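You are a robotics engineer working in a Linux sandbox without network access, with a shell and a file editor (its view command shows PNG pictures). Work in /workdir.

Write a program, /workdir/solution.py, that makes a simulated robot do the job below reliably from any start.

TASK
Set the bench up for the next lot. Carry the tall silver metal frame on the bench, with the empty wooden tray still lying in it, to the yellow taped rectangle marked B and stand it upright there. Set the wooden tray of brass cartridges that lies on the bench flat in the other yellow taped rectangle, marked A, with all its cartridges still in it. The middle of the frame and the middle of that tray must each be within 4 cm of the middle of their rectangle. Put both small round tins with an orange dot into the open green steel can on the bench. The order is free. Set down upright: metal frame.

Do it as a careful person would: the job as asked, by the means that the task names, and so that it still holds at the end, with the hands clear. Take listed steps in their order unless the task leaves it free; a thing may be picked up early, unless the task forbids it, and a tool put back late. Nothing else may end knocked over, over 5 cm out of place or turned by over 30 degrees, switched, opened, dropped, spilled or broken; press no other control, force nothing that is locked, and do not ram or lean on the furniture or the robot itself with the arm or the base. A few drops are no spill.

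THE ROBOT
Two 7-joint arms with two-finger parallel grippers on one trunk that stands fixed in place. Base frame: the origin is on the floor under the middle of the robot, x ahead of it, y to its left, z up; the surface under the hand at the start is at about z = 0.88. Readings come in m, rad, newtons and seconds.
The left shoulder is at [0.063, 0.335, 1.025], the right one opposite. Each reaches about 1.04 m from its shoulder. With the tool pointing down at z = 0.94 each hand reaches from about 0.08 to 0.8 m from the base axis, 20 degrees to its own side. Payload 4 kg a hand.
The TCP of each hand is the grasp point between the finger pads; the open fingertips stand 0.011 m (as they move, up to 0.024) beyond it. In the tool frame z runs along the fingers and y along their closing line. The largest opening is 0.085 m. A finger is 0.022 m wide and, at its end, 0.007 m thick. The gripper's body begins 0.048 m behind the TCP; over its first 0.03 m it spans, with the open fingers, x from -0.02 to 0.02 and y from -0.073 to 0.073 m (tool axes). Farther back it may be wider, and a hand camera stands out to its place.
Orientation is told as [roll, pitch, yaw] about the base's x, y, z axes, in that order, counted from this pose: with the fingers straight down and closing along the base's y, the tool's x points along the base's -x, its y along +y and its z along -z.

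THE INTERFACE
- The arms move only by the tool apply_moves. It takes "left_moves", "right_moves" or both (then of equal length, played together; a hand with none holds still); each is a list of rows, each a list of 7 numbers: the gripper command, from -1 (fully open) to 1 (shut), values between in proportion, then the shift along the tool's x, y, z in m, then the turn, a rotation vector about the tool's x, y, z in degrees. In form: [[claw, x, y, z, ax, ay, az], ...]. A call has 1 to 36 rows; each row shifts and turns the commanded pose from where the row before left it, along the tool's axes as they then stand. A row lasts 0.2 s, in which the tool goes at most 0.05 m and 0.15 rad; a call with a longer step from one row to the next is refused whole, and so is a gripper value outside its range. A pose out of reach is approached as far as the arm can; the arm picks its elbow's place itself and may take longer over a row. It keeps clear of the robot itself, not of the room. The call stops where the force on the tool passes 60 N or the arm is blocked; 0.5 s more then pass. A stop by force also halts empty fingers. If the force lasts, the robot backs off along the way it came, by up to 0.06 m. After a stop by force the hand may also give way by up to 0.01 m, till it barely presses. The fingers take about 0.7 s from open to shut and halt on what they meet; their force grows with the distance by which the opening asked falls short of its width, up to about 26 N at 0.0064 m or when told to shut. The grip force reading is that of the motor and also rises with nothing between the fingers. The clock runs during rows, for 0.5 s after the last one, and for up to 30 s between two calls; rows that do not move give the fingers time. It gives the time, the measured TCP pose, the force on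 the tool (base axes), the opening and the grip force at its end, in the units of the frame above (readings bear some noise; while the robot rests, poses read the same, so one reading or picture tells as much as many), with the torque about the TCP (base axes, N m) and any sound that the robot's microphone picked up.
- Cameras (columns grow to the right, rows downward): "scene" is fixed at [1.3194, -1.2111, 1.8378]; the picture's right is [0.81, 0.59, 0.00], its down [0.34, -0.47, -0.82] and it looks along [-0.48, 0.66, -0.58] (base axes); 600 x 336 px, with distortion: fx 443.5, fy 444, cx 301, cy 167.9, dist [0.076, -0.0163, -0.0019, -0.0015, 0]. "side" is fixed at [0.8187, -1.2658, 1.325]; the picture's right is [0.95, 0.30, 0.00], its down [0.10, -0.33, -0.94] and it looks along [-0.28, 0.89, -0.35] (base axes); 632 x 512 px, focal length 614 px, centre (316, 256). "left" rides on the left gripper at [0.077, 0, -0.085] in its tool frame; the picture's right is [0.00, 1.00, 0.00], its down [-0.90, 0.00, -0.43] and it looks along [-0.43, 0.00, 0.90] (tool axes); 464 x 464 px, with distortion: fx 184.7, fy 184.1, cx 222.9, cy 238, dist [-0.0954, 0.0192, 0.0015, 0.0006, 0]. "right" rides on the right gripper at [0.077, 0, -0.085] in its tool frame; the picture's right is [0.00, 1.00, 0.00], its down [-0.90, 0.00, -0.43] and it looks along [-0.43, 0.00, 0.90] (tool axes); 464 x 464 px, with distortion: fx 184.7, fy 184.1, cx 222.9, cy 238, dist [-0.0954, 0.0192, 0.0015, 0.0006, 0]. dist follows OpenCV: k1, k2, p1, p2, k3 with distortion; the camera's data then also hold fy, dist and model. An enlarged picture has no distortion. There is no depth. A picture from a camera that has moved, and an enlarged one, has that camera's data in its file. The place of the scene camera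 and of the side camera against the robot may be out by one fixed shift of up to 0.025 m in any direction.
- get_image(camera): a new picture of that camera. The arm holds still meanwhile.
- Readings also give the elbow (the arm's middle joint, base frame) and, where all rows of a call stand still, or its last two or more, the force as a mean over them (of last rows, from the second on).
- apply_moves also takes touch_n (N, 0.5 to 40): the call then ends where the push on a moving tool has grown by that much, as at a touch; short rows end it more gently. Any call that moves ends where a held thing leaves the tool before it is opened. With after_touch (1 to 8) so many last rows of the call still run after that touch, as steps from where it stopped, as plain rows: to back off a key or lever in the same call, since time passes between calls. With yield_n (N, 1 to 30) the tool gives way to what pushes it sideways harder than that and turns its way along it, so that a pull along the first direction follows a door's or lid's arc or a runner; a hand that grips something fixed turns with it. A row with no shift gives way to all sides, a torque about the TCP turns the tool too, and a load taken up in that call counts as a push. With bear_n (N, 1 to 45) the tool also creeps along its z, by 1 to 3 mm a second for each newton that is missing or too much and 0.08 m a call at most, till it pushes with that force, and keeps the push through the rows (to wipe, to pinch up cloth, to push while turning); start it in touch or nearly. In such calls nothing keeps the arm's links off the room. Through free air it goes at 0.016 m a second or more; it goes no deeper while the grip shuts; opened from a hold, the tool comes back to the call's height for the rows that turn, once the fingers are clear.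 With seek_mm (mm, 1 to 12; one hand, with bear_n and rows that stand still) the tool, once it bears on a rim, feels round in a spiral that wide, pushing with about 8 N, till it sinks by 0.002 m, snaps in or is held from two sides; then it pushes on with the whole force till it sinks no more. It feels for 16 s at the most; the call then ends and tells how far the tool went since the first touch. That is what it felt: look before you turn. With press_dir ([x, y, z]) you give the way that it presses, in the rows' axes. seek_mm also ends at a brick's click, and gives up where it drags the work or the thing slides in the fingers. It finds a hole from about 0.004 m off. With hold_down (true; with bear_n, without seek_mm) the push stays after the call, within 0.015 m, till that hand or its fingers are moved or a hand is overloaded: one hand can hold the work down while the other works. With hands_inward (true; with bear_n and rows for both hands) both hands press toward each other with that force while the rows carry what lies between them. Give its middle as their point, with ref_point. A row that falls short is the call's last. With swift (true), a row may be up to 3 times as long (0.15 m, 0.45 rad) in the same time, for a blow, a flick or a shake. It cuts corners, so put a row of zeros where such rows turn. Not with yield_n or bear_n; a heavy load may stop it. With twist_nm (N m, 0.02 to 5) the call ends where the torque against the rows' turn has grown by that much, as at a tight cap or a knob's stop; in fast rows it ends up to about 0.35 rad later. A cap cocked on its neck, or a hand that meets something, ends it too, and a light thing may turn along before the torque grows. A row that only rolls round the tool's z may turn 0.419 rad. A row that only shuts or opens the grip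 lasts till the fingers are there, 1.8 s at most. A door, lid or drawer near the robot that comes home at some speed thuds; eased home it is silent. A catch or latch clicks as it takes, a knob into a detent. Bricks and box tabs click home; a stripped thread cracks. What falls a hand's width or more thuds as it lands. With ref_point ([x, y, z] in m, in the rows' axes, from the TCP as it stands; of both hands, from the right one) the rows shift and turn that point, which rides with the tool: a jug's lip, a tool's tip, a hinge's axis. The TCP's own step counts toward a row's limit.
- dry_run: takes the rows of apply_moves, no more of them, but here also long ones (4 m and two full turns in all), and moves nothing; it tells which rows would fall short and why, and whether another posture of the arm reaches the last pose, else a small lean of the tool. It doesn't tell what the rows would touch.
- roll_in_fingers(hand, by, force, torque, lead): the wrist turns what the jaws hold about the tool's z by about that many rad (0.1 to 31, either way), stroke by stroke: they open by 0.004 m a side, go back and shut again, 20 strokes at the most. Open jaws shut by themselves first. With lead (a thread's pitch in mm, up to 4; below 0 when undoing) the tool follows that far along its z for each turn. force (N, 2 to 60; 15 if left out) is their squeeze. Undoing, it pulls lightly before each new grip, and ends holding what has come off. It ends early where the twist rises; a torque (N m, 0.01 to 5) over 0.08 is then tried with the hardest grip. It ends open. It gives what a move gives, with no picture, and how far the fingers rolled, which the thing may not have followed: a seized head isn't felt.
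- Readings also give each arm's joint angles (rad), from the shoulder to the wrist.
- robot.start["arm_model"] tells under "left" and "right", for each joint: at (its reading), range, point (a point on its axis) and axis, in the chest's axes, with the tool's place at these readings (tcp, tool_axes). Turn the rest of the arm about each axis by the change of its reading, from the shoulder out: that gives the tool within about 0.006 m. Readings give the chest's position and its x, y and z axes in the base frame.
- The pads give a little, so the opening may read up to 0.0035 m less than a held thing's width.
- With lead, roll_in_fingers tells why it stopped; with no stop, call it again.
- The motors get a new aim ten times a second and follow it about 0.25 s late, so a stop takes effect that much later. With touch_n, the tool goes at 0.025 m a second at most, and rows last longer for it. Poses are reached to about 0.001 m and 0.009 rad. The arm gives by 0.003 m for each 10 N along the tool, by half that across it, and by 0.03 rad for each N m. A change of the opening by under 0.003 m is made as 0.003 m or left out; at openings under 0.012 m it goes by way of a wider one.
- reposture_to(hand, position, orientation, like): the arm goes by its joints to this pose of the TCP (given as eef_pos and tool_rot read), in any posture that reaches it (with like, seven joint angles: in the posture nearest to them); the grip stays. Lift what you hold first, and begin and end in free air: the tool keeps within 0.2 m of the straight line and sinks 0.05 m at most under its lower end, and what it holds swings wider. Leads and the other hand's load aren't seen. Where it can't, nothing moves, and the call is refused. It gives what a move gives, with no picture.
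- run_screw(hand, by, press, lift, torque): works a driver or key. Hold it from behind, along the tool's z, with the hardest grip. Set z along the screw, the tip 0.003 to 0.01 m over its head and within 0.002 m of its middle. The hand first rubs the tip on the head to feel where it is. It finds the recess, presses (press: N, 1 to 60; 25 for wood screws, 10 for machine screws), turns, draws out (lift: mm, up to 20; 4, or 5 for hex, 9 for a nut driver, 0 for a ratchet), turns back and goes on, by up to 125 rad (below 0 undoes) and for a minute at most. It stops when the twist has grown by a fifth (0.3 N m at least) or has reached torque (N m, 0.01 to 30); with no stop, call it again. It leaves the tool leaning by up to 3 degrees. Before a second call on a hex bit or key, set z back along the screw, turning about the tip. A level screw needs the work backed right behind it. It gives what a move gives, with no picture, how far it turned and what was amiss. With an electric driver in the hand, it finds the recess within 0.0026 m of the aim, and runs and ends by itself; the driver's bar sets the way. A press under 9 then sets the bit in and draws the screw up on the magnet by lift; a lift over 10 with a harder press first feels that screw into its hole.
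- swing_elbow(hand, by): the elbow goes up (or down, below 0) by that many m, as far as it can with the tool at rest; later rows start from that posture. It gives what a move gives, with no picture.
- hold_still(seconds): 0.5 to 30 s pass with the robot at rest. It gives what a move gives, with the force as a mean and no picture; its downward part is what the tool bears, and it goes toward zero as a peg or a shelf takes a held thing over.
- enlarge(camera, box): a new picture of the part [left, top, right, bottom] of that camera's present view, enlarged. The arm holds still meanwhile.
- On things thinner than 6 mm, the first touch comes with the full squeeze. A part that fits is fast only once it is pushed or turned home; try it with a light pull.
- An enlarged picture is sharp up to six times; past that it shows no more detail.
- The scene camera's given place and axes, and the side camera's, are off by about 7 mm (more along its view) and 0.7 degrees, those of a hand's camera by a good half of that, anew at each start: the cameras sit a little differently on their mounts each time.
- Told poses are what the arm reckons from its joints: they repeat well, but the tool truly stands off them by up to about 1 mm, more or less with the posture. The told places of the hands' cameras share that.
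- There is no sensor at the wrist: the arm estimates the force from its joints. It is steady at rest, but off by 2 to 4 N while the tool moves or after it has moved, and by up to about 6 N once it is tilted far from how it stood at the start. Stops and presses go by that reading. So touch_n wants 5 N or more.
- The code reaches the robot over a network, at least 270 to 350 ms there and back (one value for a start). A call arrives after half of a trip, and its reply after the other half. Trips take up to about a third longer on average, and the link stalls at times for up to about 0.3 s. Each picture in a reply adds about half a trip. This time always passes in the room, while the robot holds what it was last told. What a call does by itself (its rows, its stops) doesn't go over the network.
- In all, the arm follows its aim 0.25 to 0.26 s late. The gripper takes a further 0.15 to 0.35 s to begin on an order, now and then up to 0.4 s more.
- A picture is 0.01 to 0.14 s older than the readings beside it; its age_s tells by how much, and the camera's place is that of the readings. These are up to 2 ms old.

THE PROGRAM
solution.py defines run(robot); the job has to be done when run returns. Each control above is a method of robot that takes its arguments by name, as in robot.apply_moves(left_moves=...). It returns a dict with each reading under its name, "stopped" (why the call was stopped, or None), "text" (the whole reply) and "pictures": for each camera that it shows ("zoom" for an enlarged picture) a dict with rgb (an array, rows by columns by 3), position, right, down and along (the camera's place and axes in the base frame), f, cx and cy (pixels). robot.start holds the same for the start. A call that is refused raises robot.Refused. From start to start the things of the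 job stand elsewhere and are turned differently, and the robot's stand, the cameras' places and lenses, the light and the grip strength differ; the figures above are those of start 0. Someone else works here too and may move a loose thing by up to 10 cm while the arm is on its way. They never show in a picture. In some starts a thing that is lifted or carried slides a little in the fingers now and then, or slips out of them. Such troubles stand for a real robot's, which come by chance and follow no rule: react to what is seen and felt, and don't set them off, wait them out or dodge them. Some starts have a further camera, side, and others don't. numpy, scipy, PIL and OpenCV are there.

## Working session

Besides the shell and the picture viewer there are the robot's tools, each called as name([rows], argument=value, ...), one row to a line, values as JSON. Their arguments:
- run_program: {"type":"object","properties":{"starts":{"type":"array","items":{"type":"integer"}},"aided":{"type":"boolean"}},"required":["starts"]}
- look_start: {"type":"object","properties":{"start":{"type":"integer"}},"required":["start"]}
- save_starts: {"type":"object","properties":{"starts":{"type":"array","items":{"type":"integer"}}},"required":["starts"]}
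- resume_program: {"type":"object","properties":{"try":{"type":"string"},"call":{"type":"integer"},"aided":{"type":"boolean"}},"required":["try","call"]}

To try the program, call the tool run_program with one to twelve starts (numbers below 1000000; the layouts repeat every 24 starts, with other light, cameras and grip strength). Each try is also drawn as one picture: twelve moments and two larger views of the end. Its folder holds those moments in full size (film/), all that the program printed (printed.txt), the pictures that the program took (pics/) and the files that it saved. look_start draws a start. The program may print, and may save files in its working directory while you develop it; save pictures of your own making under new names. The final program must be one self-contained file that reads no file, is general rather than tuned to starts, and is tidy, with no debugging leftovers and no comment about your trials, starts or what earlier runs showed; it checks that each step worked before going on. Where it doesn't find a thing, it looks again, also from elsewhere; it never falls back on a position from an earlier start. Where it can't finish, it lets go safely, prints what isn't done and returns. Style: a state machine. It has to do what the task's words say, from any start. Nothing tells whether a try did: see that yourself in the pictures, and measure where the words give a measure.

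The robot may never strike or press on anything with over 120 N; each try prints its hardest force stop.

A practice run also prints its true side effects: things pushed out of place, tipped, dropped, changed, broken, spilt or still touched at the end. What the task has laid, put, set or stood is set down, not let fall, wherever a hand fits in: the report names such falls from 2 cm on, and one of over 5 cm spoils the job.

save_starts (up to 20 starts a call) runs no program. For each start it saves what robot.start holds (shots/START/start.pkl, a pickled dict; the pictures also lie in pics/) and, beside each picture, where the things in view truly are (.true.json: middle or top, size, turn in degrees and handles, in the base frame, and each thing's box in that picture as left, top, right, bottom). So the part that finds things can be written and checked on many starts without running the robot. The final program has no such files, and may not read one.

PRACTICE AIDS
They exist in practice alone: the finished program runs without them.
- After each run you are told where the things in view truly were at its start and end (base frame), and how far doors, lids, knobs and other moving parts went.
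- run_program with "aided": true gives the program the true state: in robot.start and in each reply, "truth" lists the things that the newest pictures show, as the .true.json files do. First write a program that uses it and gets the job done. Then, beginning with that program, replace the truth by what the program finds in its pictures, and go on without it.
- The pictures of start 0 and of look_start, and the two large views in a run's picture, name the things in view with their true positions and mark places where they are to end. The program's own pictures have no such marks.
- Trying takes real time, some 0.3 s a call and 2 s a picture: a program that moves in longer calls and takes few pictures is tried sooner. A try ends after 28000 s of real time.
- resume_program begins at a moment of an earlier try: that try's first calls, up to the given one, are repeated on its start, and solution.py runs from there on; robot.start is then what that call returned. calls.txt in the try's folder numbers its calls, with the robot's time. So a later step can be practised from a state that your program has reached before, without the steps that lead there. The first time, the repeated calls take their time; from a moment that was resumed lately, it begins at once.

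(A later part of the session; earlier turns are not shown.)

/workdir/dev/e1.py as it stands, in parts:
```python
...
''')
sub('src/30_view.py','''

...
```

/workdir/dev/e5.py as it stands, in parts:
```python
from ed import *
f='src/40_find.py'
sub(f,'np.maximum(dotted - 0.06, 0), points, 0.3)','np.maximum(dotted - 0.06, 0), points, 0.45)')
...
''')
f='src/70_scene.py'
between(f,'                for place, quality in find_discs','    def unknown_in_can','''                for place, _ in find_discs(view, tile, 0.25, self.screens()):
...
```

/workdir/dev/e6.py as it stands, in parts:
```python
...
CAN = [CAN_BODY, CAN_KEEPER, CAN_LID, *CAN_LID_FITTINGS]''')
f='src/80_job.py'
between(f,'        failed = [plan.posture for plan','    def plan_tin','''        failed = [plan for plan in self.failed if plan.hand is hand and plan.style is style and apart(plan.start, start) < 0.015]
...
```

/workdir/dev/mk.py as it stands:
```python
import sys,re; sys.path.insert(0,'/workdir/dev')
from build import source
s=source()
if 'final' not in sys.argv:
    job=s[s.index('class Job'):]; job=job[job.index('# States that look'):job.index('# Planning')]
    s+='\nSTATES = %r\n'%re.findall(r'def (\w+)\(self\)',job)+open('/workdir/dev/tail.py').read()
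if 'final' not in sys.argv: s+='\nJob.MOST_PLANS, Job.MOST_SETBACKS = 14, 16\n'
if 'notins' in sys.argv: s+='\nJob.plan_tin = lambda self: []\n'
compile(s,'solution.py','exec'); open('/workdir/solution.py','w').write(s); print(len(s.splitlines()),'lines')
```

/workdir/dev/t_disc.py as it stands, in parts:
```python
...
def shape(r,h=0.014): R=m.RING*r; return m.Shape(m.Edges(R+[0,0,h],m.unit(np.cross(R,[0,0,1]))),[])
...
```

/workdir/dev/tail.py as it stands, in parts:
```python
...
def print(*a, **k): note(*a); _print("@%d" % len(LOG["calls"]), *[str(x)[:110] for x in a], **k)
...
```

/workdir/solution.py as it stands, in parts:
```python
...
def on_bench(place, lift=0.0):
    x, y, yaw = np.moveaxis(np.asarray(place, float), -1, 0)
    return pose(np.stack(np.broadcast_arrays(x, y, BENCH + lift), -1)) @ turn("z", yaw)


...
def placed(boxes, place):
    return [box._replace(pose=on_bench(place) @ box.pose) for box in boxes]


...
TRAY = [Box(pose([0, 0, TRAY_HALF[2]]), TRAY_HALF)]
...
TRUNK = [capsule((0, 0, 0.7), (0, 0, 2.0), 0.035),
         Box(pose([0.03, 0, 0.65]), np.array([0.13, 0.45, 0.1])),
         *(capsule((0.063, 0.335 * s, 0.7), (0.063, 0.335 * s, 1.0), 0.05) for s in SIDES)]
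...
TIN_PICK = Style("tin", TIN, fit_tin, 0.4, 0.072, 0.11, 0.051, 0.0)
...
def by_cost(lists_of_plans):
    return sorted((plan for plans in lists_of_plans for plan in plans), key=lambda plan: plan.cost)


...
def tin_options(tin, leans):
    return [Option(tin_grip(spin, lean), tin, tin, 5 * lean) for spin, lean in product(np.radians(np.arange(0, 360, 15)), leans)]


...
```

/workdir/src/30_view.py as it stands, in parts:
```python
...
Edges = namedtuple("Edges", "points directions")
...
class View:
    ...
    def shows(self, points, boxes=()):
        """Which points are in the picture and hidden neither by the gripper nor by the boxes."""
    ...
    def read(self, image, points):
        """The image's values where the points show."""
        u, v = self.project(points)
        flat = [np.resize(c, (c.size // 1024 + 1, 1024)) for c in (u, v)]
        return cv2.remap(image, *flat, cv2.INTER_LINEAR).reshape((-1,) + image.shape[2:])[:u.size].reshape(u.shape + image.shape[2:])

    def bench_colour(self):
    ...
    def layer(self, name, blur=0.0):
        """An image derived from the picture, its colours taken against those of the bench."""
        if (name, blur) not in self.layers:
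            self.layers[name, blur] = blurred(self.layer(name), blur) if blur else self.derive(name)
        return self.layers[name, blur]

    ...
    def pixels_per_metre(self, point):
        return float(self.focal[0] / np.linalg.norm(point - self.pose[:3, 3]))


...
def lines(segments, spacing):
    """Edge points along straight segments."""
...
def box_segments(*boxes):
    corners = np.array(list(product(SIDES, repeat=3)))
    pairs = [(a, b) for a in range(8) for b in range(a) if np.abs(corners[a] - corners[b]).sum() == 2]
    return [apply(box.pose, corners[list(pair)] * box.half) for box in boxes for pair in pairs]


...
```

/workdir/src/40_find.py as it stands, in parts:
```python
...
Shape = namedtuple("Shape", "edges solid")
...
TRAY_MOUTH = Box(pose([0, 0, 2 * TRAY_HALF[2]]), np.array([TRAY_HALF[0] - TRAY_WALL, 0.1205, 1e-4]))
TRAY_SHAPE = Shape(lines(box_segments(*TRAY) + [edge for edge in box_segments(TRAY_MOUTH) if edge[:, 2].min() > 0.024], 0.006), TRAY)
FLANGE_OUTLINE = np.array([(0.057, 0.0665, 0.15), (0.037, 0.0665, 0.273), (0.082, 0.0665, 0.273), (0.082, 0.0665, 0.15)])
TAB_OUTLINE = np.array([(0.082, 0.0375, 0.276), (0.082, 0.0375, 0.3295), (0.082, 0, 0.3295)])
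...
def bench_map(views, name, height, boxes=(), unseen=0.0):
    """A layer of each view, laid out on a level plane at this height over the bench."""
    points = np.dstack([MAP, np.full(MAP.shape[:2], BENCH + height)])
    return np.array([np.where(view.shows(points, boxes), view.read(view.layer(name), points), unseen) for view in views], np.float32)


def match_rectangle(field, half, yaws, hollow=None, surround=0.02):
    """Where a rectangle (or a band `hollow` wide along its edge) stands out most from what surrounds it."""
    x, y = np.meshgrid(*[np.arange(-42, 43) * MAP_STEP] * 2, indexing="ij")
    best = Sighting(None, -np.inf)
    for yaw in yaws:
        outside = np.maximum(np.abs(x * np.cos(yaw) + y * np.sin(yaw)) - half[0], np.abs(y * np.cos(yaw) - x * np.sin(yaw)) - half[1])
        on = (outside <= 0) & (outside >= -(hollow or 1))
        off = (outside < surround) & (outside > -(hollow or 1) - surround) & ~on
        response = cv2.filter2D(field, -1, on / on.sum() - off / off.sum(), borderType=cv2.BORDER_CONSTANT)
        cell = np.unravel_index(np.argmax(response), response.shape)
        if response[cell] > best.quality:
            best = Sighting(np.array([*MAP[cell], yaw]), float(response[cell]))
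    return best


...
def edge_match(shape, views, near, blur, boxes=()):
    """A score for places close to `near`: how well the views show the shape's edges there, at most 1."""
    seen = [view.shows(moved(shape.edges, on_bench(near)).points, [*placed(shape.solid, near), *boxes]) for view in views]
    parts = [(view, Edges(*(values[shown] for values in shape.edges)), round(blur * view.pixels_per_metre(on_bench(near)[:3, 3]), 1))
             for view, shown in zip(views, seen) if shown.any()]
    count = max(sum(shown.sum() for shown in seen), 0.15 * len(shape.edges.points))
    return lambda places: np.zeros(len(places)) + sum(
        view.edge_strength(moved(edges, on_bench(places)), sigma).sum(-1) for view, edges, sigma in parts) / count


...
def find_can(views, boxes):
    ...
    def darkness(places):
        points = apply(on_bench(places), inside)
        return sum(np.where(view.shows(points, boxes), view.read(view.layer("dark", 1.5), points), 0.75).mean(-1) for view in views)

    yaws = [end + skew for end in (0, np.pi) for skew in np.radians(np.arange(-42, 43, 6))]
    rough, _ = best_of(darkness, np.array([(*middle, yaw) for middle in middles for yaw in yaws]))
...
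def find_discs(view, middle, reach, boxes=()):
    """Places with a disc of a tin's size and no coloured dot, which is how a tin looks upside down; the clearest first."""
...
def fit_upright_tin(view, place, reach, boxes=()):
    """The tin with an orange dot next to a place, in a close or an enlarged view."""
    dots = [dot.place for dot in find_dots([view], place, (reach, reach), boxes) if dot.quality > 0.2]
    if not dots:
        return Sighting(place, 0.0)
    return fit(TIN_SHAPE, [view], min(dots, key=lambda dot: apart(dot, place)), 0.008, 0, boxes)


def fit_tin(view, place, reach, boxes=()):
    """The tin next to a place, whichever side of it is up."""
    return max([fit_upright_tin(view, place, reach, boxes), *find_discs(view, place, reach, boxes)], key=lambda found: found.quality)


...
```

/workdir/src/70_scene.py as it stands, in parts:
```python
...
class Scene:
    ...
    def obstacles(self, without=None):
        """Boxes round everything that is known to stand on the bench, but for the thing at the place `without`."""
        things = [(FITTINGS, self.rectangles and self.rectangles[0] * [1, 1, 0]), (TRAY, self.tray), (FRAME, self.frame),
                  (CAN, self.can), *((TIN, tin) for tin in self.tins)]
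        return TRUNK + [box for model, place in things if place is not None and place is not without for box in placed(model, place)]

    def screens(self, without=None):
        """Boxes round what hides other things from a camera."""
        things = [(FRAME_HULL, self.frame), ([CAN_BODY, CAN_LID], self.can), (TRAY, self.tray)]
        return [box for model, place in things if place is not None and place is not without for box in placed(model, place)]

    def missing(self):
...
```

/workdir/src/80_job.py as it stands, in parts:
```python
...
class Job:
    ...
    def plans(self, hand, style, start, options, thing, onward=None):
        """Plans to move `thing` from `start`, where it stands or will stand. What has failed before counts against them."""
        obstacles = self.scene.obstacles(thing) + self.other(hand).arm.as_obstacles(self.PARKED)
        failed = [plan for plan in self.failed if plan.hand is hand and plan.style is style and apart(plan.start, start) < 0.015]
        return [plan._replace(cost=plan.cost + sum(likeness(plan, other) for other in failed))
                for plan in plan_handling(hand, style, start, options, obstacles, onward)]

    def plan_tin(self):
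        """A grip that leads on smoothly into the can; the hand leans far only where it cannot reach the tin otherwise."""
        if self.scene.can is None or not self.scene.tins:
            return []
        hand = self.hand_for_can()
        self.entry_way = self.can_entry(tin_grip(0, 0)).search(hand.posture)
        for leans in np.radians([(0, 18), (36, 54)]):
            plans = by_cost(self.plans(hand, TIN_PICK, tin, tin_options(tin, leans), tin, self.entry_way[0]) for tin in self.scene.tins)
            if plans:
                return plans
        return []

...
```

View /workdir/runs/030_start119/film.png

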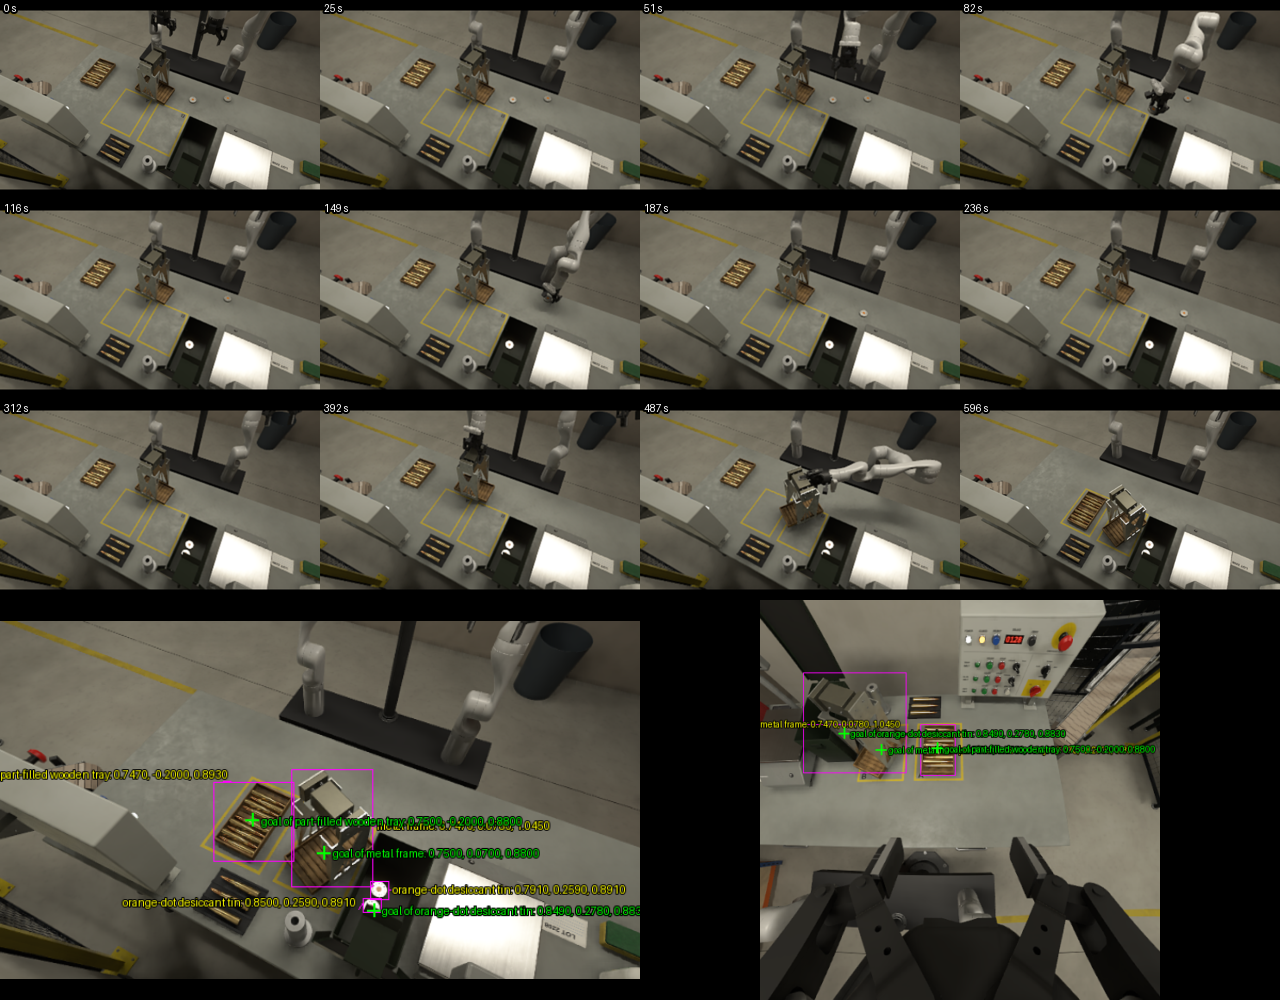

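```bash
cd /workdir; python3 - <<'EOF'
def sub(f,a,b):
    s=open(f).read(); assert s.count(a)==1,(f,a,s.count(a)); open(f,'w').write(s.replace(a,b))
sub('src/30_view.py','''        return cv2.remap(image, *flat, cv2.INTER_LINEAR).reshape((-1,) + image.shape[2:])[:u.size].reshape(u.shape + image.shape[2:])
''','''        values = cv2.remap(image, *flat, cv2.INTER_LINEAR).reshape((-1,) + image.shape[2:])
        return values[:u.size].reshape(u.shape + image.shape[2:])
''')
sub('src/40_find.py','''TRAY_SHAPE = Shape(lines(box_segments(*TRAY) + [edge for edge in box_segments(TRAY_MOUTH) if edge[:, 2].min() > 0.024], 0.006), TRAY)
''','''MOUTH_OUTLINE = [edge for edge in box_segments(TRAY_MOUTH) if edge[:, 2].min() > 0.024]
TRAY_SHAPE = Shape(lines(box_segments(*TRAY) + MOUTH_OUTLINE, 0.006), TRAY)
''')
sub('src/40_find.py','''    return np.array([np.where(view.shows(points, boxes), view.read(view.layer(name), points), unseen) for view in views], np.float32)
''','''    maps = [np.where(view.shows(points, boxes), view.read(view.layer(name), points), unseen) for view in views]
    return np.array(maps, np.float32)
''')
sub('src/40_find.py','''        outside = np.maximum(np.abs(x * np.cos(yaw) + y * np.sin(yaw)) - half[0], np.abs(y * np.cos(yaw) - x * np.sin(yaw)) - half[1])
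''','''        along, across = x * np.cos(yaw) + y * np.sin(yaw), y * np.cos(yaw) - x * np.sin(yaw)
        outside = np.maximum(np.abs(along) - half[0], np.abs(across) - half[1])
''')
sub('src/40_find.py','''    parts = [(view, Edges(*(values[shown] for values in shape.edges)), round(blur * view.pixels_per_metre(on_bench(near)[:3, 3]), 1))
''','''    middle = on_bench(near)[:3, 3]
    parts = [(view, Edges(*(values[shown] for values in shape.edges)), round(blur * view.pixels_per_metre(middle), 1))
''')
sub('src/40_find.py','''        return sum(np.where(view.shows(points, boxes), view.read(view.layer("dark", 1.5), points), 0.75).mean(-1) for view in views)
''','''        return sum(np.where(view.shows(points, boxes), view.read(view.layer("dark", 1.5), points), 0.75).mean(-1)
                   for view in views)
''')
sub('src/40_find.py','''    return max([fit_upright_tin(view, place, reach, boxes), *find_discs(view, place, reach, boxes)], key=lambda found: found.quality)
''','''    sightings = [fit_upright_tin(view, place, reach, boxes), *find_discs(view, place, reach, boxes)]
    return max(sightings, key=lambda found: found.quality)
''')
sub('src/70_scene.py','''        return TRUNK + [box for model, place in things if place is not None and place is not without for box in placed(model, place)]
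''','''        return TRUNK + self.boxes_of(things, without)
''')
sub('src/70_scene.py','''        return [box for model, place in things if place is not None and place is not without for box in placed(model, place)]
''','''        return self.boxes_of(things, without)

    @staticmethod
    def boxes_of(things, without):
        return [box for model, place in things if place is not None and place is not without for box in placed(model, place)]
''')
sub('src/80_job.py','''            plans = by_cost(self.plans(hand, TIN_PICK, tin, tin_options(tin, leans), tin, self.entry_way[0]) for tin in self.scene.tins)
''','''            plans = by_cost(self.plans(hand, TIN_PICK, tin, tin_options(tin, leans), tin, self.entry_way[0])
                            for tin in self.scene.tins)
''')
EOF
python3 dev/mk.py final; python3 dev/lint.py; python3 -c "
import solution; print('ok')"; rm -rf __pycache__; md5sum solution.py; tail -5 solution.py
```

```text
1685 lines
methods never used as attribute {'__init__'}
long lines []
[]
ok
8c8d76b55acd808d158ebaa15848b098  solution.py
        return place


def run(robot):
    Job(robot).run()
```

run_program(starts=[120,121,122,123,124,125,126,127,128,129,130,131])

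```text
start 120: the program ran to its end; ended at 293 s after 108 calls; force stops 0; side effects: none; picture: runs/031_start120/film.png
truly, at the start (base frame, m): metal frame middle [0.376, -0.264, 1.045], turned 88.0 degrees; taped spot B top [0.75, 0.02, 0.88], turned -90.0 degrees; part-filled wooden tray middle [0.466, -0.674, 0.893], turned 122.0 degrees; taped spot A top [0.75, -0.25, 0.88], turned -90.0 degrees; orange-dot desiccant tin middle [0.42, 0.379, 0.887], turned 87.0 degrees; orange-dot desiccant tin middle [0.33, 0.29, 0.887], turned 123.0 degrees; empty wooden tray middle [0.376, -0.264, 0.897], turned 88.0 degrees
truly, at the end (base frame, m): metal frame middle [0.376, -0.264, 1.045], turned 88.0 degrees; taped spot B top [0.75, 0.02, 0.88], turned -90.0 degrees; part-filled wooden tray middle [0.751, -0.251, 0.893], turned 90.0 degrees; taped spot A top [0.75, -0.25, 0.88], turned -90.0 degrees; orange-dot desiccant tin middle [0.828, 0.187, 0.891], turned 79.0 degrees; lot 2208 steel can top [0.874, 0.211, 0.883], turned 94.0 degrees; orange-dot desiccant tin middle [0.869, 0.227, 0.891], turned -129.0 degrees
truly, parts that move: bench scale tare button slides from 0 (shut) to 2 (open) mm: -0 at the start, -0 to -0 on the way, -0 at the end; can lid turns from 0 (shut) to 103 (open) degrees: 103 at the start, 103 to 103 on the way, 103 at the end; left bench drawer slides from 0 (shut) to 360 (open) mm: 0 at the start, 0 to 0 on the way, 0 at the end; can latch turns from 0 (shut) to 70 (open) degrees: -0 at the start, -0 to -0 on the way, -0 at the end; reset button slides from 0 (shut) to 4 (open) mm: -0 at the start, -0 to -0 on the way, -0 at the end
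Not done: the frame is not seen standing in B

start 121: the program ran to its end; ended at 347 s after 148 calls; force stops 0; side effects: none; picture: runs/031_start121/film.png
truly, at the start (base frame, m): metal frame middle [0.515, 0.041, 1.045], turned 30.0 degrees; taped spot B top [0.8, 0.07, 0.88], turned -90.0 degrees; part-filled wooden tray middle [0.643, -0.529, 0.893], turned -147.0 degrees; taped spot A top [0.8, -0.2, 0.88], turned -90.0 degrees; orange-dot desiccant tin middle [0.476, 0.313, 0.887], turned 11.0 degrees; orange-dot desiccant tin middle [0.555, 0.503, 0.887], turned 153.0 degrees; empty wooden tray middle [0.515, 0.041, 0.897], turned 30.0 degrees
truly, at the end (base frame, m): metal frame middle [0.801, 0.073, 1.045], turned 65.0 degrees; taped spot B top [0.8, 0.07, 0.88], turned -90.0 degrees; part-filled wooden tray middle [0.8, -0.201, 0.893], turned -90.0 degrees; taped spot A top [0.8, -0.2, 0.88], turned -90.0 degrees; orange-dot desiccant tin middle [0.801, 0.289, 0.891], turned 14.0 degrees; lot 2208 steel can top [0.8, 0.31, 0.883], turned 90.0 degrees; orange-dot desiccant tin middle [0.744, 0.29, 0.891], turned 143.0 degrees
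truly, parts that move: bench scale tare button slides from 0 (shut) to 2 (open) mm: -0 at the start, -0 to -0 on the way, -0 at the end; left bench drawer slides from 0 (shut) to 360 (open) mm: 0 at the start, 0 to 0 on the way, 0 at the end; can lid turns from 0 (shut) to 103 (open) degrees: 103 at the start, 103 to 103 on the way, 103 at the end; can latch turns from 0 (shut) to 70 (open) degrees: -0 at the start, -0 to -0 on the way, -0 at the end
The bench is set up.

start 122: the program ran to its end; ended at 490 s after 221 calls; force stops 0; side effects: none; picture: runs/031_start122/film.png
truly, at the start (base frame, m): metal frame middle [0.422, 0.072, 1.045], turned 53.0 degrees; taped spot B top [0.75, 0.07, 0.88], turned -90.0 degrees; part-filled wooden tray middle [0.402, -0.443, 0.893], turned -143.0 degrees; taped spot A top [0.75, -0.2, 0.88], turned -90.0 degrees; orange-dot desiccant tin middle [0.374, 0.261, 0.887], turned -60.0 degrees; orange-dot desiccant tin middle [0.325, 0.344, 0.887], turned 74.0 degrees; empty wooden tray middle [0.422, 0.072, 0.897], turned 53.0 degrees; brass cartridge middle [0.35, -0.374, 0.893], turned -50.0 degrees; brass cartridge middle [0.337, -0.357, 0.893], turned -50.0 degrees
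truly, at the end (base frame, m): metal frame middle [0.755, 0.077, 1.045], turned 60.0 degrees; taped spot B top [0.75, 0.07, 0.88], turned -90.0 degrees; part-filled wooden tray middle [0.754, -0.194, 0.893], turned -90.0 degrees; taped spot A top [0.75, -0.2, 0.88], turned -90.0 degrees; orange-dot desiccant tin middle [0.759, 0.289, 0.891], turned 13.0 degrees; lot 2208 steel can top [0.75, 0.31, 0.883], turned 90.0 degrees; orange-dot desiccant tin middle [0.695, 0.288, 0.891], turned 72.0 degrees
truly, parts that move: bench scale tare button slides from 0 (shut) to 2 (open) mm: -0 at the start, -0 to -0 on the way, -0 at the end; left bench drawer slides from 0 (shut) to 360 (open) mm: 0 at the start, 0 to 0 on the way, 0 at the end; can lid turns from 0 (shut) to 103 (open) degrees: 103 at the start, 103 to 103 on the way, 103 at the end; can latch turns from 0 (shut) to 70 (open) degrees: -0 at the start, -0 to -0 on the way, -0 at the end
Setback in carry_frame: stopped in row 1 (right hand): the force on the tool changed by as much as was asked; the commanded pose now lies on the row's line, as far along as the tool got
The bench is set up.

start 123: the program ran to its end; ended at 468 s after 209 calls; force stops 0; side effects: none; picture: runs/031_start123/film.png
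truly, at the start (base frame, m): metal frame middle [0.543, 0.007, 1.045], turned 71.0 degrees; taped spot B top [0.8, 0.02, 0.88], turned -90.0 degrees; part-filled wooden tray middle [0.466, -0.415, 0.893], turned -173.0 degrees; taped spot A top [0.8, -0.25, 0.88], turned -90.0 degrees; orange-dot desiccant tin middle [0.408, 0.352, 0.887], turned 129.0 degrees; orange-dot desiccant tin middle [0.561, 0.449, 0.887], turned 72.0 degrees; brass cartridge middle [0.452, -0.308, 0.893], turned -80.0 degrees; empty wooden tray middle [0.543, 0.007, 0.897], turned 71.0 degrees; brass cartridge middle [0.455, -0.329, 0.893], turned -80.0 degrees; brass cartridge middle [0.458, -0.351, 0.893], turned -80.0 degrees
truly, at the end (base frame, m): metal frame middle [0.8, 0.02, 1.045], turned 62.0 degrees; taped spot B top [0.8, 0.02, 0.88], turned -90.0 degrees; part-filled wooden tray middle [0.8, -0.25, 0.893], turned -91.0 degrees; taped spot A top [0.8, -0.25, 0.88], turned -90.0 degrees; orange-dot desiccant tin middle [0.799, 0.238, 0.891], turned 124.0 degrees; lot 2208 steel can top [0.8, 0.26, 0.883], turned 90.0 degrees; orange-dot desiccant tin middle [0.74, 0.241, 0.891], turned 65.0 degrees
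truly, parts that move: bench scale tare button slides from 0 (shut) to 2 (open) mm: -0 at the start, -0 to -0 on the way, -0 at the end; left bench drawer slides from 0 (shut) to 360 (open) mm: 0 at the start, 0 to 0 on the way, 0 at the end; can lid turns from 0 (shut) to 103 (open) degrees: 103 at the start, 103 to 103 on the way, 103 at the end; can latch turns from 0 (shut) to 70 (open) degrees: -0 at the start, -0 to -0 on the way, -0 at the end
Setback in grasp: the jaws are 0.000 m apart, so they do not hold the tin
The bench is set up.

start 124: the program ran to its end; ended at 578 s after 258 calls; force stops 0; side effects: none; picture: runs/031_start124/film.png
truly, at the start (base frame, m): metal frame middle [0.524, 0.021, 1.045], turned -96.0 degrees; taped spot B top [0.8, 0.07, 0.88], turned -90.0 degrees; part-filled wooden tray middle [0.615, -0.627, 0.893], turned -83.0 degrees; taped spot A top [0.8, -0.2, 0.88], turned -90.0 degrees; orange-dot desiccant tin middle [0.496, 0.243, 0.887], turned -124.0 degrees; orange-dot desiccant tin middle [0.522, 0.411, 0.887], turned -111.0 degrees; empty wooden tray middle [0.524, 0.021, 0.897], turned -96.0 degrees
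truly, at the end (base frame, m): metal frame middle [0.524, 0.021, 1.045], turned -96.0 degrees; taped spot B top [0.8, 0.07, 0.88], turned -90.0 degrees; part-filled wooden tray middle [0.805, -0.194, 0.893], turned -90.0 degrees; taped spot A top [0.8, -0.2, 0.88], turned -90.0 degrees; orange-dot desiccant tin middle [0.742, 0.322, 0.891], turned -151.0 degrees; lot 2208 steel can top [0.8, 0.31, 0.883], turned 90.0 degrees; orange-dot desiccant tin middle [0.8, 0.323, 0.891], turned -131.0 degrees
truly, parts that move: bench scale tare button slides from 0 (shut) to 2 (open) mm: -0 at the start, -0 to -0 on the way, -0 at the end; can latch turns from 0 (shut) to 70 (open) degrees: -0 at the start, -0 to -0 on the way, -0 at the end; can lid turns from 0 (shut) to 103 (open) degrees: 103 at the start, 103 to 103 on the way, 103 at the end; left bench drawer slides from 0 (shut) to 360 (open) mm: 0 at the start, 0 to 0 on the way, 0 at the end
Setback in bring_tin: stopped in row 8 (left hand): the held thing left the tool; the commanded pose is now the measured one
Not done: the frame is not seen standing in B
Not done: the tray of cartridges is not seen lying in A

start 125: the program ran to its end; ended at 431 s after 194 calls; force stops 0; side effects: none; picture: runs/031_start125/film.png
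truly, at the start (base frame, m): metal frame middle [0.429, 0.056, 1.045], turned -134.0 degrees; taped spot B top [0.75, 0.07, 0.88], turned -90.0 degrees; part-filled wooden tray middle [0.524, -0.532, 0.893], turned -110.0 degrees; taped spot A top [0.75, -0.2, 0.88], turned -90.0 degrees; orange-dot desiccant tin middle [0.494, 0.405, 0.887], turned -12.0 degrees; orange-dot desiccant tin middle [0.367, 0.292, 0.887], turned 107.0 degrees; empty wooden tray middle [0.429, 0.056, 0.897], turned -134.0 degrees
truly, at the end (base frame, m): metal frame middle [0.75, 0.074, 1.045], turned -123.0 degrees; taped spot B top [0.75, 0.07, 0.88], turned -90.0 degrees; part-filled wooden tray middle [0.752, -0.194, 0.893], turned -90.0 degrees; taped spot A top [0.75, -0.2, 0.88], turned -90.0 degrees; orange-dot desiccant tin middle [0.748, 0.288, 0.891], turned -92.0 degrees; lot 2208 steel can top [0.75, 0.31, 0.883], turned 90.0 degrees; orange-dot desiccant tin middle [0.69, 0.29, 0.891], turned 110.0 degrees
truly, parts that move: bench scale tare button slides from 0 (shut) to 2 (open) mm: -0 at the start, -0 to -0 on the way, -0 at the end; left bench drawer slides from 0 (shut) to 360 (open) mm: 0 at the start, 0 to 0 on the way, 0 at the end; can lid turns from 0 (shut) to 103 (open) degrees: 103 at the start, 103 to 103 on the way, 103 at the end; can latch turns from 0 (shut) to 70 (open) degrees: -0 at the start, -0 to -0 on the way, -0 at the end
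The bench is set up.

start 126: the program ran to its end; ended at 355 s after 147 calls; force stops 0; side effects: none; picture: runs/031_start126/film.png
truly, at the start (base frame, m): metal frame middle [0.495, 0.044, 1.045], turned -16.0 degrees; taped spot B top [0.8, 0.12, 0.88], turned -90.0 degrees; part-filled wooden tray middle [0.593, -0.445, 0.893], turned -108.0 degrees; taped spot A top [0.8, -0.15, 0.88], turned -90.0 degrees; orange-dot desiccant tin middle [0.508, 0.467, 0.887], turned 0.0 degrees; lot 2208 steel can top [0.743, 0.325, 0.883], turned 95.0 degrees; orange-dot desiccant tin middle [0.495, 0.272, 0.887], turned -47.0 degrees; empty wooden tray middle [0.495, 0.044, 0.897], turned -16.0 degrees
truly, at the end (base frame, m): metal frame middle [0.799, 0.109, 1.045], turned -58.0 degrees; taped spot B top [0.8, 0.12, 0.88], turned -90.0 degrees; part-filled wooden tray middle [0.804, -0.145, 0.893], turned -90.0 degrees; taped spot A top [0.8, -0.15, 0.88], turned -90.0 degrees; orange-dot desiccant tin middle [0.689, 0.301, 0.891], turned -51.0 degrees; lot 2208 steel can top [0.743, 0.325, 0.883], turned 95.0 degrees; orange-dot desiccant tin middle [0.747, 0.306, 0.891], turned -20.0 degrees
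truly, parts that move: bench scale tare button slides from 0 (shut) to 2 (open) mm: -0 at the start, -0 to -0 on the way, -0 at the end; left bench drawer slides from 0 (shut) to 360 (open) mm: 0 at the start, 0 to 0 on the way, 0 at the end; can lid turns from 0 (shut) to 103 (open) degrees: 103 at the start, 103 to 103 on the way, 103 at the end; can latch turns from 0 (shut) to 70 (open) degrees: -0 at the start, -0 to -0 on the way, -0 at the end; right bench drawer slides from 0 (shut) to 360 (open) mm: 0 at the start, 0 to 0 on the way, 0 at the end
The bench is set up.

start 127: the program ran to its end; ended at 661 s after 291 calls; force stops 0; side effects: none; picture: runs/031_start127/film.png
truly, at the start (base frame, m): metal frame middle [0.408, 0.055, 1.045], turned 10.0 degrees; taped spot B top [0.75, 0.07, 0.88], turned -90.0 degrees; part-filled wooden tray middle [0.398, -0.438, 0.893], turned -170.0 degrees; taped spot A top [0.75, -0.2, 0.88], turned -90.0 degrees; orange-dot desiccant tin middle [0.471, 0.345, 0.887], turned 64.0 degrees; orange-dot desiccant tin middle [0.446, 0.456, 0.887], turned 36.0 degrees; can lid middle [0.589, 0.308, 1.209], turned to 103.0 degrees (shut 0.0, open 103.0); can latch middle [0.597, 0.308, 1.372], turned to -0.0 degrees (shut 0.0, open 70.0); empty wooden tray middle [0.408, 0.055, 0.897], turned 10.0 degrees; brass cartridge middle [0.379, -0.332, 0.893], turned -77.0 degrees
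truly, at the end (base frame, m): metal frame middle [0.753, 0.066, 1.045], turned -58.0 degrees; taped spot B top [0.75, 0.07, 0.88], turned -90.0 degrees; part-filled wooden tray middle [0.751, -0.201, 0.893], turned 90.0 degrees; taped spot A top [0.75, -0.2, 0.88], turned -90.0 degrees; orange-dot desiccant tin middle [0.78, 0.268, 0.891], turned -35.0 degrees; orange-dot desiccant tin middle [0.716, 0.271, 0.891], turned 57.0 degrees; can latch middle [0.597, 0.308, 1.372], turned to -0.0 degrees (shut 0.0, open 70.0); can lid middle [0.589, 0.308, 1.209], turned to 103.0 degrees (shut 0.0, open 103.0)
truly, parts that move: can lid turns from 0 (shut) to 103 (open) degrees: 103 at the start, 103 to 103 on the way, 103 at the end; can latch turns from 0 (shut) to 70 (open) degrees: -0 at the start, -0 to -0 on the way, -0 at the end; bench scale tare button slides from 0 (shut) to 2 (open) mm: -0 at the start, -0 to -0 on the way, -0 at the end; left bench drawer slides from 0 (shut) to 360 (open) mm: 0 at the start, 0 to 0 on the way, 0 at the end; right bench drawer slides from 0 (shut) to 360 (open) mm: 0 at the start, 0 to 0 on the way, 0 at the end; grey belt start button slides from 0 (shut) to 4 (open) mm: -0 at the start, -0 to -0 on the way, -0 at the end; reset button slides from 0 (shut) to 4 (open) mm: -0 at the start, -0 to -0 on the way, -0 at the end
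Setback in grasp: the jaws are 0.000 m apart, so they do not hold the tin
Setback in carry_frame: the hand does not bear the frame's weight
The bench is set up.

start 128: the program ran to its end; ended at 368 s after 152 calls; force stops 0; side effects: none; picture: runs/031_start128/film.png
truly, at the start (base frame, m): metal frame middle [0.424, -0.213, 1.045], turned 4.0 degrees; taped spot B top [0.8, 0.07, 0.88], turned -90.0 degrees; part-filled wooden tray middle [0.556, -0.474, 0.893], turned 34.0 degrees; taped spot A top [0.8, -0.2, 0.88], turned -90.0 degrees; orange-dot desiccant tin middle [0.61, 0.1, 0.887], turned 46.0 degrees; orange-dot desiccant tin middle [0.462, 0.108, 0.887], turned -155.0 degrees; empty wooden tray middle [0.424, -0.213, 0.897], turned 4.0 degrees
truly, at the end (base frame, m): metal frame middle [0.8, 0.077, 1.045], turned 64.0 degrees; taped spot B top [0.8, 0.07, 0.88], turned -90.0 degrees; part-filled wooden tray middle [0.801, -0.195, 0.893], turned 90.0 degrees; taped spot A top [0.8, -0.2, 0.88], turned -90.0 degrees; orange-dot desiccant tin middle [0.746, 0.29, 0.891], turned 85.0 degrees; lot 2208 steel can top [0.8, 0.31, 0.883], turned 90.0 degrees; orange-dot desiccant tin middle [0.802, 0.289, 0.891], turned -107.0 degrees
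truly, parts that move: can lid turns from 0 (shut) to 103 (open) degrees: 103 at the start, 103 to 103 on the way, 103 at the end; bench scale tare button slides from 0 (shut) to 2 (open) mm: -0 at the start, -0 to -0 on the way, -0 at the end; can latch turns from 0 (shut) to 70 (open) degrees: -0 at the start, -0 to -0 on the way, -0 at the end; left bench drawer slides from 0 (shut) to 360 (open) mm: 0 at the start, 0 to 0 on the way, 0 at the end
The bench is set up.

start 129: the program ran to its end; ended at 504 s after 230 calls; force stops 0; side effects: none; picture: runs/031_start129/film.png
truly, at the start (base frame, m): metal frame middle [0.403, -0.196, 1.045], turned 36.0 degrees; taped spot B top [0.75, 0.07, 0.88], turned -90.0 degrees; part-filled wooden tray middle [0.416, -0.465, 0.893], turned 133.0 degrees; taped spot A top [0.75, -0.2, 0.88], turned -90.0 degrees; orange-dot desiccant tin middle [0.401, 0.065, 0.887], turned -149.0 degrees; lot 2208 steel can top [0.75, 0.31, 0.883], turned 90.0 degrees; orange-dot desiccant tin middle [0.377, 0.362, 0.887], turned 69.0 degrees; empty wooden tray middle [0.403, -0.196, 0.897], turned 36.0 degrees; brass cartridge middle [0.495, -0.391, 0.893], turned -134.0 degrees; brass cartridge middle [0.463, -0.421, 0.893], turned -134.0 degrees; brass cartridge middle [0.432, -0.45, 0.893], turned -134.0 degrees
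truly, at the end (base frame, m): metal frame middle [0.751, 0.075, 1.045], turned 64.0 degrees; taped spot B top [0.75, 0.07, 0.88], turned -90.0 degrees; part-filled wooden tray middle [0.751, -0.197, 0.893], turned 90.0 degrees; taped spot A top [0.75, -0.2, 0.88], turned -90.0 degrees; orange-dot desiccant tin middle [0.693, 0.292, 0.891], turned -99.0 degrees; lot 2208 steel can top [0.75, 0.31, 0.883], turned 90.0 degrees; orange-dot desiccant tin middle [0.752, 0.291, 0.891], turned 63.0 degrees
truly, parts that move: can lid turns from 0 (shut) to 103 (open) degrees: 103 at the start, 103 to 103 on the way, 103 at the end; can latch turns from 0 (shut) to 70 (open) degrees: -0 at the start, -0 to -0 on the way, -0 at the end; bench scale tare button slides from 0 (shut) to 2 (open) mm: -0 at the start, -0 to -0 on the way, -0 at the end; left bench drawer slides from 0 (shut) to 360 (open) mm: 0 at the start, 0 to 0 on the way, 0 at the end; right bench drawer slides from 0 (shut) to 360 (open) mm: 0 at the start, 0 to 0 on the way, 0 at the end; reset button slides from 0 (shut) to 4 (open) mm: -0 at the start, -0 to -0 on the way, -0 at the end
The bench is set up.

start 130: the program ran to its end; ended at 577 s after 239 calls; force stops 0; side effects: none; picture: runs/031_start130/film.png
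truly, at the start (base frame, m): metal frame middle [0.494, -0.187, 1.045], turned -72.0 degrees; taped spot B top [0.8, 0.07, 0.88], turned -90.0 degrees; part-filled wooden tray middle [0.559, -0.465, 0.893], turned 74.0 degrees; taped spot A top [0.8, -0.2, 0.88], turned -90.0 degrees; orange-dot desiccant tin middle [0.494, 0.134, 0.887], turned 151.0 degrees; orange-dot desiccant tin middle [0.428, 0.491, 0.887], turned -164.0 degrees; can lid middle [0.632, 0.261, 1.209], turned to 103.0 degrees (shut 0.0, open 103.0); can latch middle [0.64, 0.261, 1.372], turned to -0.0 degrees (shut 0.0, open 70.0); empty wooden tray middle [0.494, -0.187, 0.897], turned -72.0 degrees
truly, at the end (base frame, m): metal frame middle [0.795, 0.053, 1.045], turned -70.0 degrees; taped spot B top [0.8, 0.07, 0.88], turned -90.0 degrees; part-filled wooden tray middle [0.799, -0.195, 0.893], turned 90.0 degrees; taped spot A top [0.8, -0.2, 0.88], turned -90.0 degrees; orange-dot desiccant tin middle [0.76, 0.225, 0.891], turned -141.0 degrees; orange-dot desiccant tin middle [0.81, 0.223, 0.898], turned -158.0 degrees; can latch middle [0.64, 0.261, 1.372], turned to -0.0 degrees (shut 0.0, open 70.0); can lid middle [0.632, 0.261, 1.209], turned to 103.0 degrees (shut 0.0, open 103.0)
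truly, parts that move: can lid turns from 0 (shut) to 103 (open) degrees: 103 at the start, 103 to 103 on the way, 103 at the end; can latch turns from 0 (shut) to 70 (open) degrees: -0 at the start, -0 to -0 on the way, -0 at the end; bench scale tare button slides from 0 (shut) to 2 (open) mm: -0 at the start, -0 to -0 on the way, -0 at the end; left bench drawer slides from 0 (shut) to 360 (open) mm: 0 at the start, 0 to 0 on the way, 0 at the end; spray bottle trigger turns from 0 (shut) to 20 (open) degrees: -0 at the start, -0 to -0 on the way, -0 at the end; right bench drawer slides from 0 (shut) to 360 (open) mm: 0 at the start, 0 to 0 on the way, 0 at the end; grey belt start button slides from 0 (shut) to 4 (open) mm: -0 at the start, -0 to -0 on the way, -0 at the end
Setback in bring_tin: stopped in row 5 (left hand): the held thing left the tool; the commanded pose is now the measured one
The bench is set up.

start 131: the program ran to its end; ended at 375 s after 158 calls; force stops 0; side effects: none; picture: runs/031_start131/film.png
truly, at the start (base frame, m): metal frame middle [0.533, 0.038, 1.045], turned -28.0 degrees; taped spot B top [0.8, 0.12, 0.88], turned -90.0 degrees; part-filled wooden tray middle [0.704, -0.395, 0.893], turned 87.0 degrees; taped spot A top [0.8, -0.15, 0.88], turned -90.0 degrees; orange-dot desiccant tin middle [0.534, 0.415, 0.887], turned -152.0 degrees; orange-dot desiccant tin middle [0.481, 0.178, 0.887], turned 3.0 degrees; empty wooden tray middle [0.533, 0.038, 0.897], turned -28.0 degrees
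truly, at the end (base frame, m): metal frame middle [0.803, 0.103, 1.045], turned -65.0 degrees; taped spot B top [0.8, 0.12, 0.88], turned -90.0 degrees; part-filled wooden tray middle [0.803, -0.154, 0.893], turned 90.0 degrees; taped spot A top [0.8, -0.15, 0.88], turned -90.0 degrees; orange-dot desiccant tin middle [0.79, 0.312, 0.891], turned -150.0 degrees; lot 2208 steel can top [0.837, 0.328, 0.883], turned 86.0 degrees; orange-dot desiccant tin middle [0.848, 0.31, 0.891], turned 64.0 degrees
truly, parts that move: bench scale tare button slides from 0 (shut) to 2 (open) mm: -0 at the start, -0 to -0 on the way, -0 at the end; left bench drawer slides from 0 (shut) to 360 (open) mm: 0 at the start, 0 to 0 on the way, 0 at the end; can lid turns from 0 (shut) to 103 (open) degrees: 103 at the start, 103 to 103 on the way, 103 at the end; can latch turns from 0 (shut) to 70 (open) degrees: -0 at the start, -0 to -0 on the way, -0 at the end; right bench drawer slides from 0 (shut) to 360 (open) mm: 0 at the start, 0 to 0 on the way, 0 at the end; grey belt start button slides from 0 (shut) to 4 (open) mm: -0 at the start, -0 to -0 on the way, -0 at the end
The bench is set up.
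```

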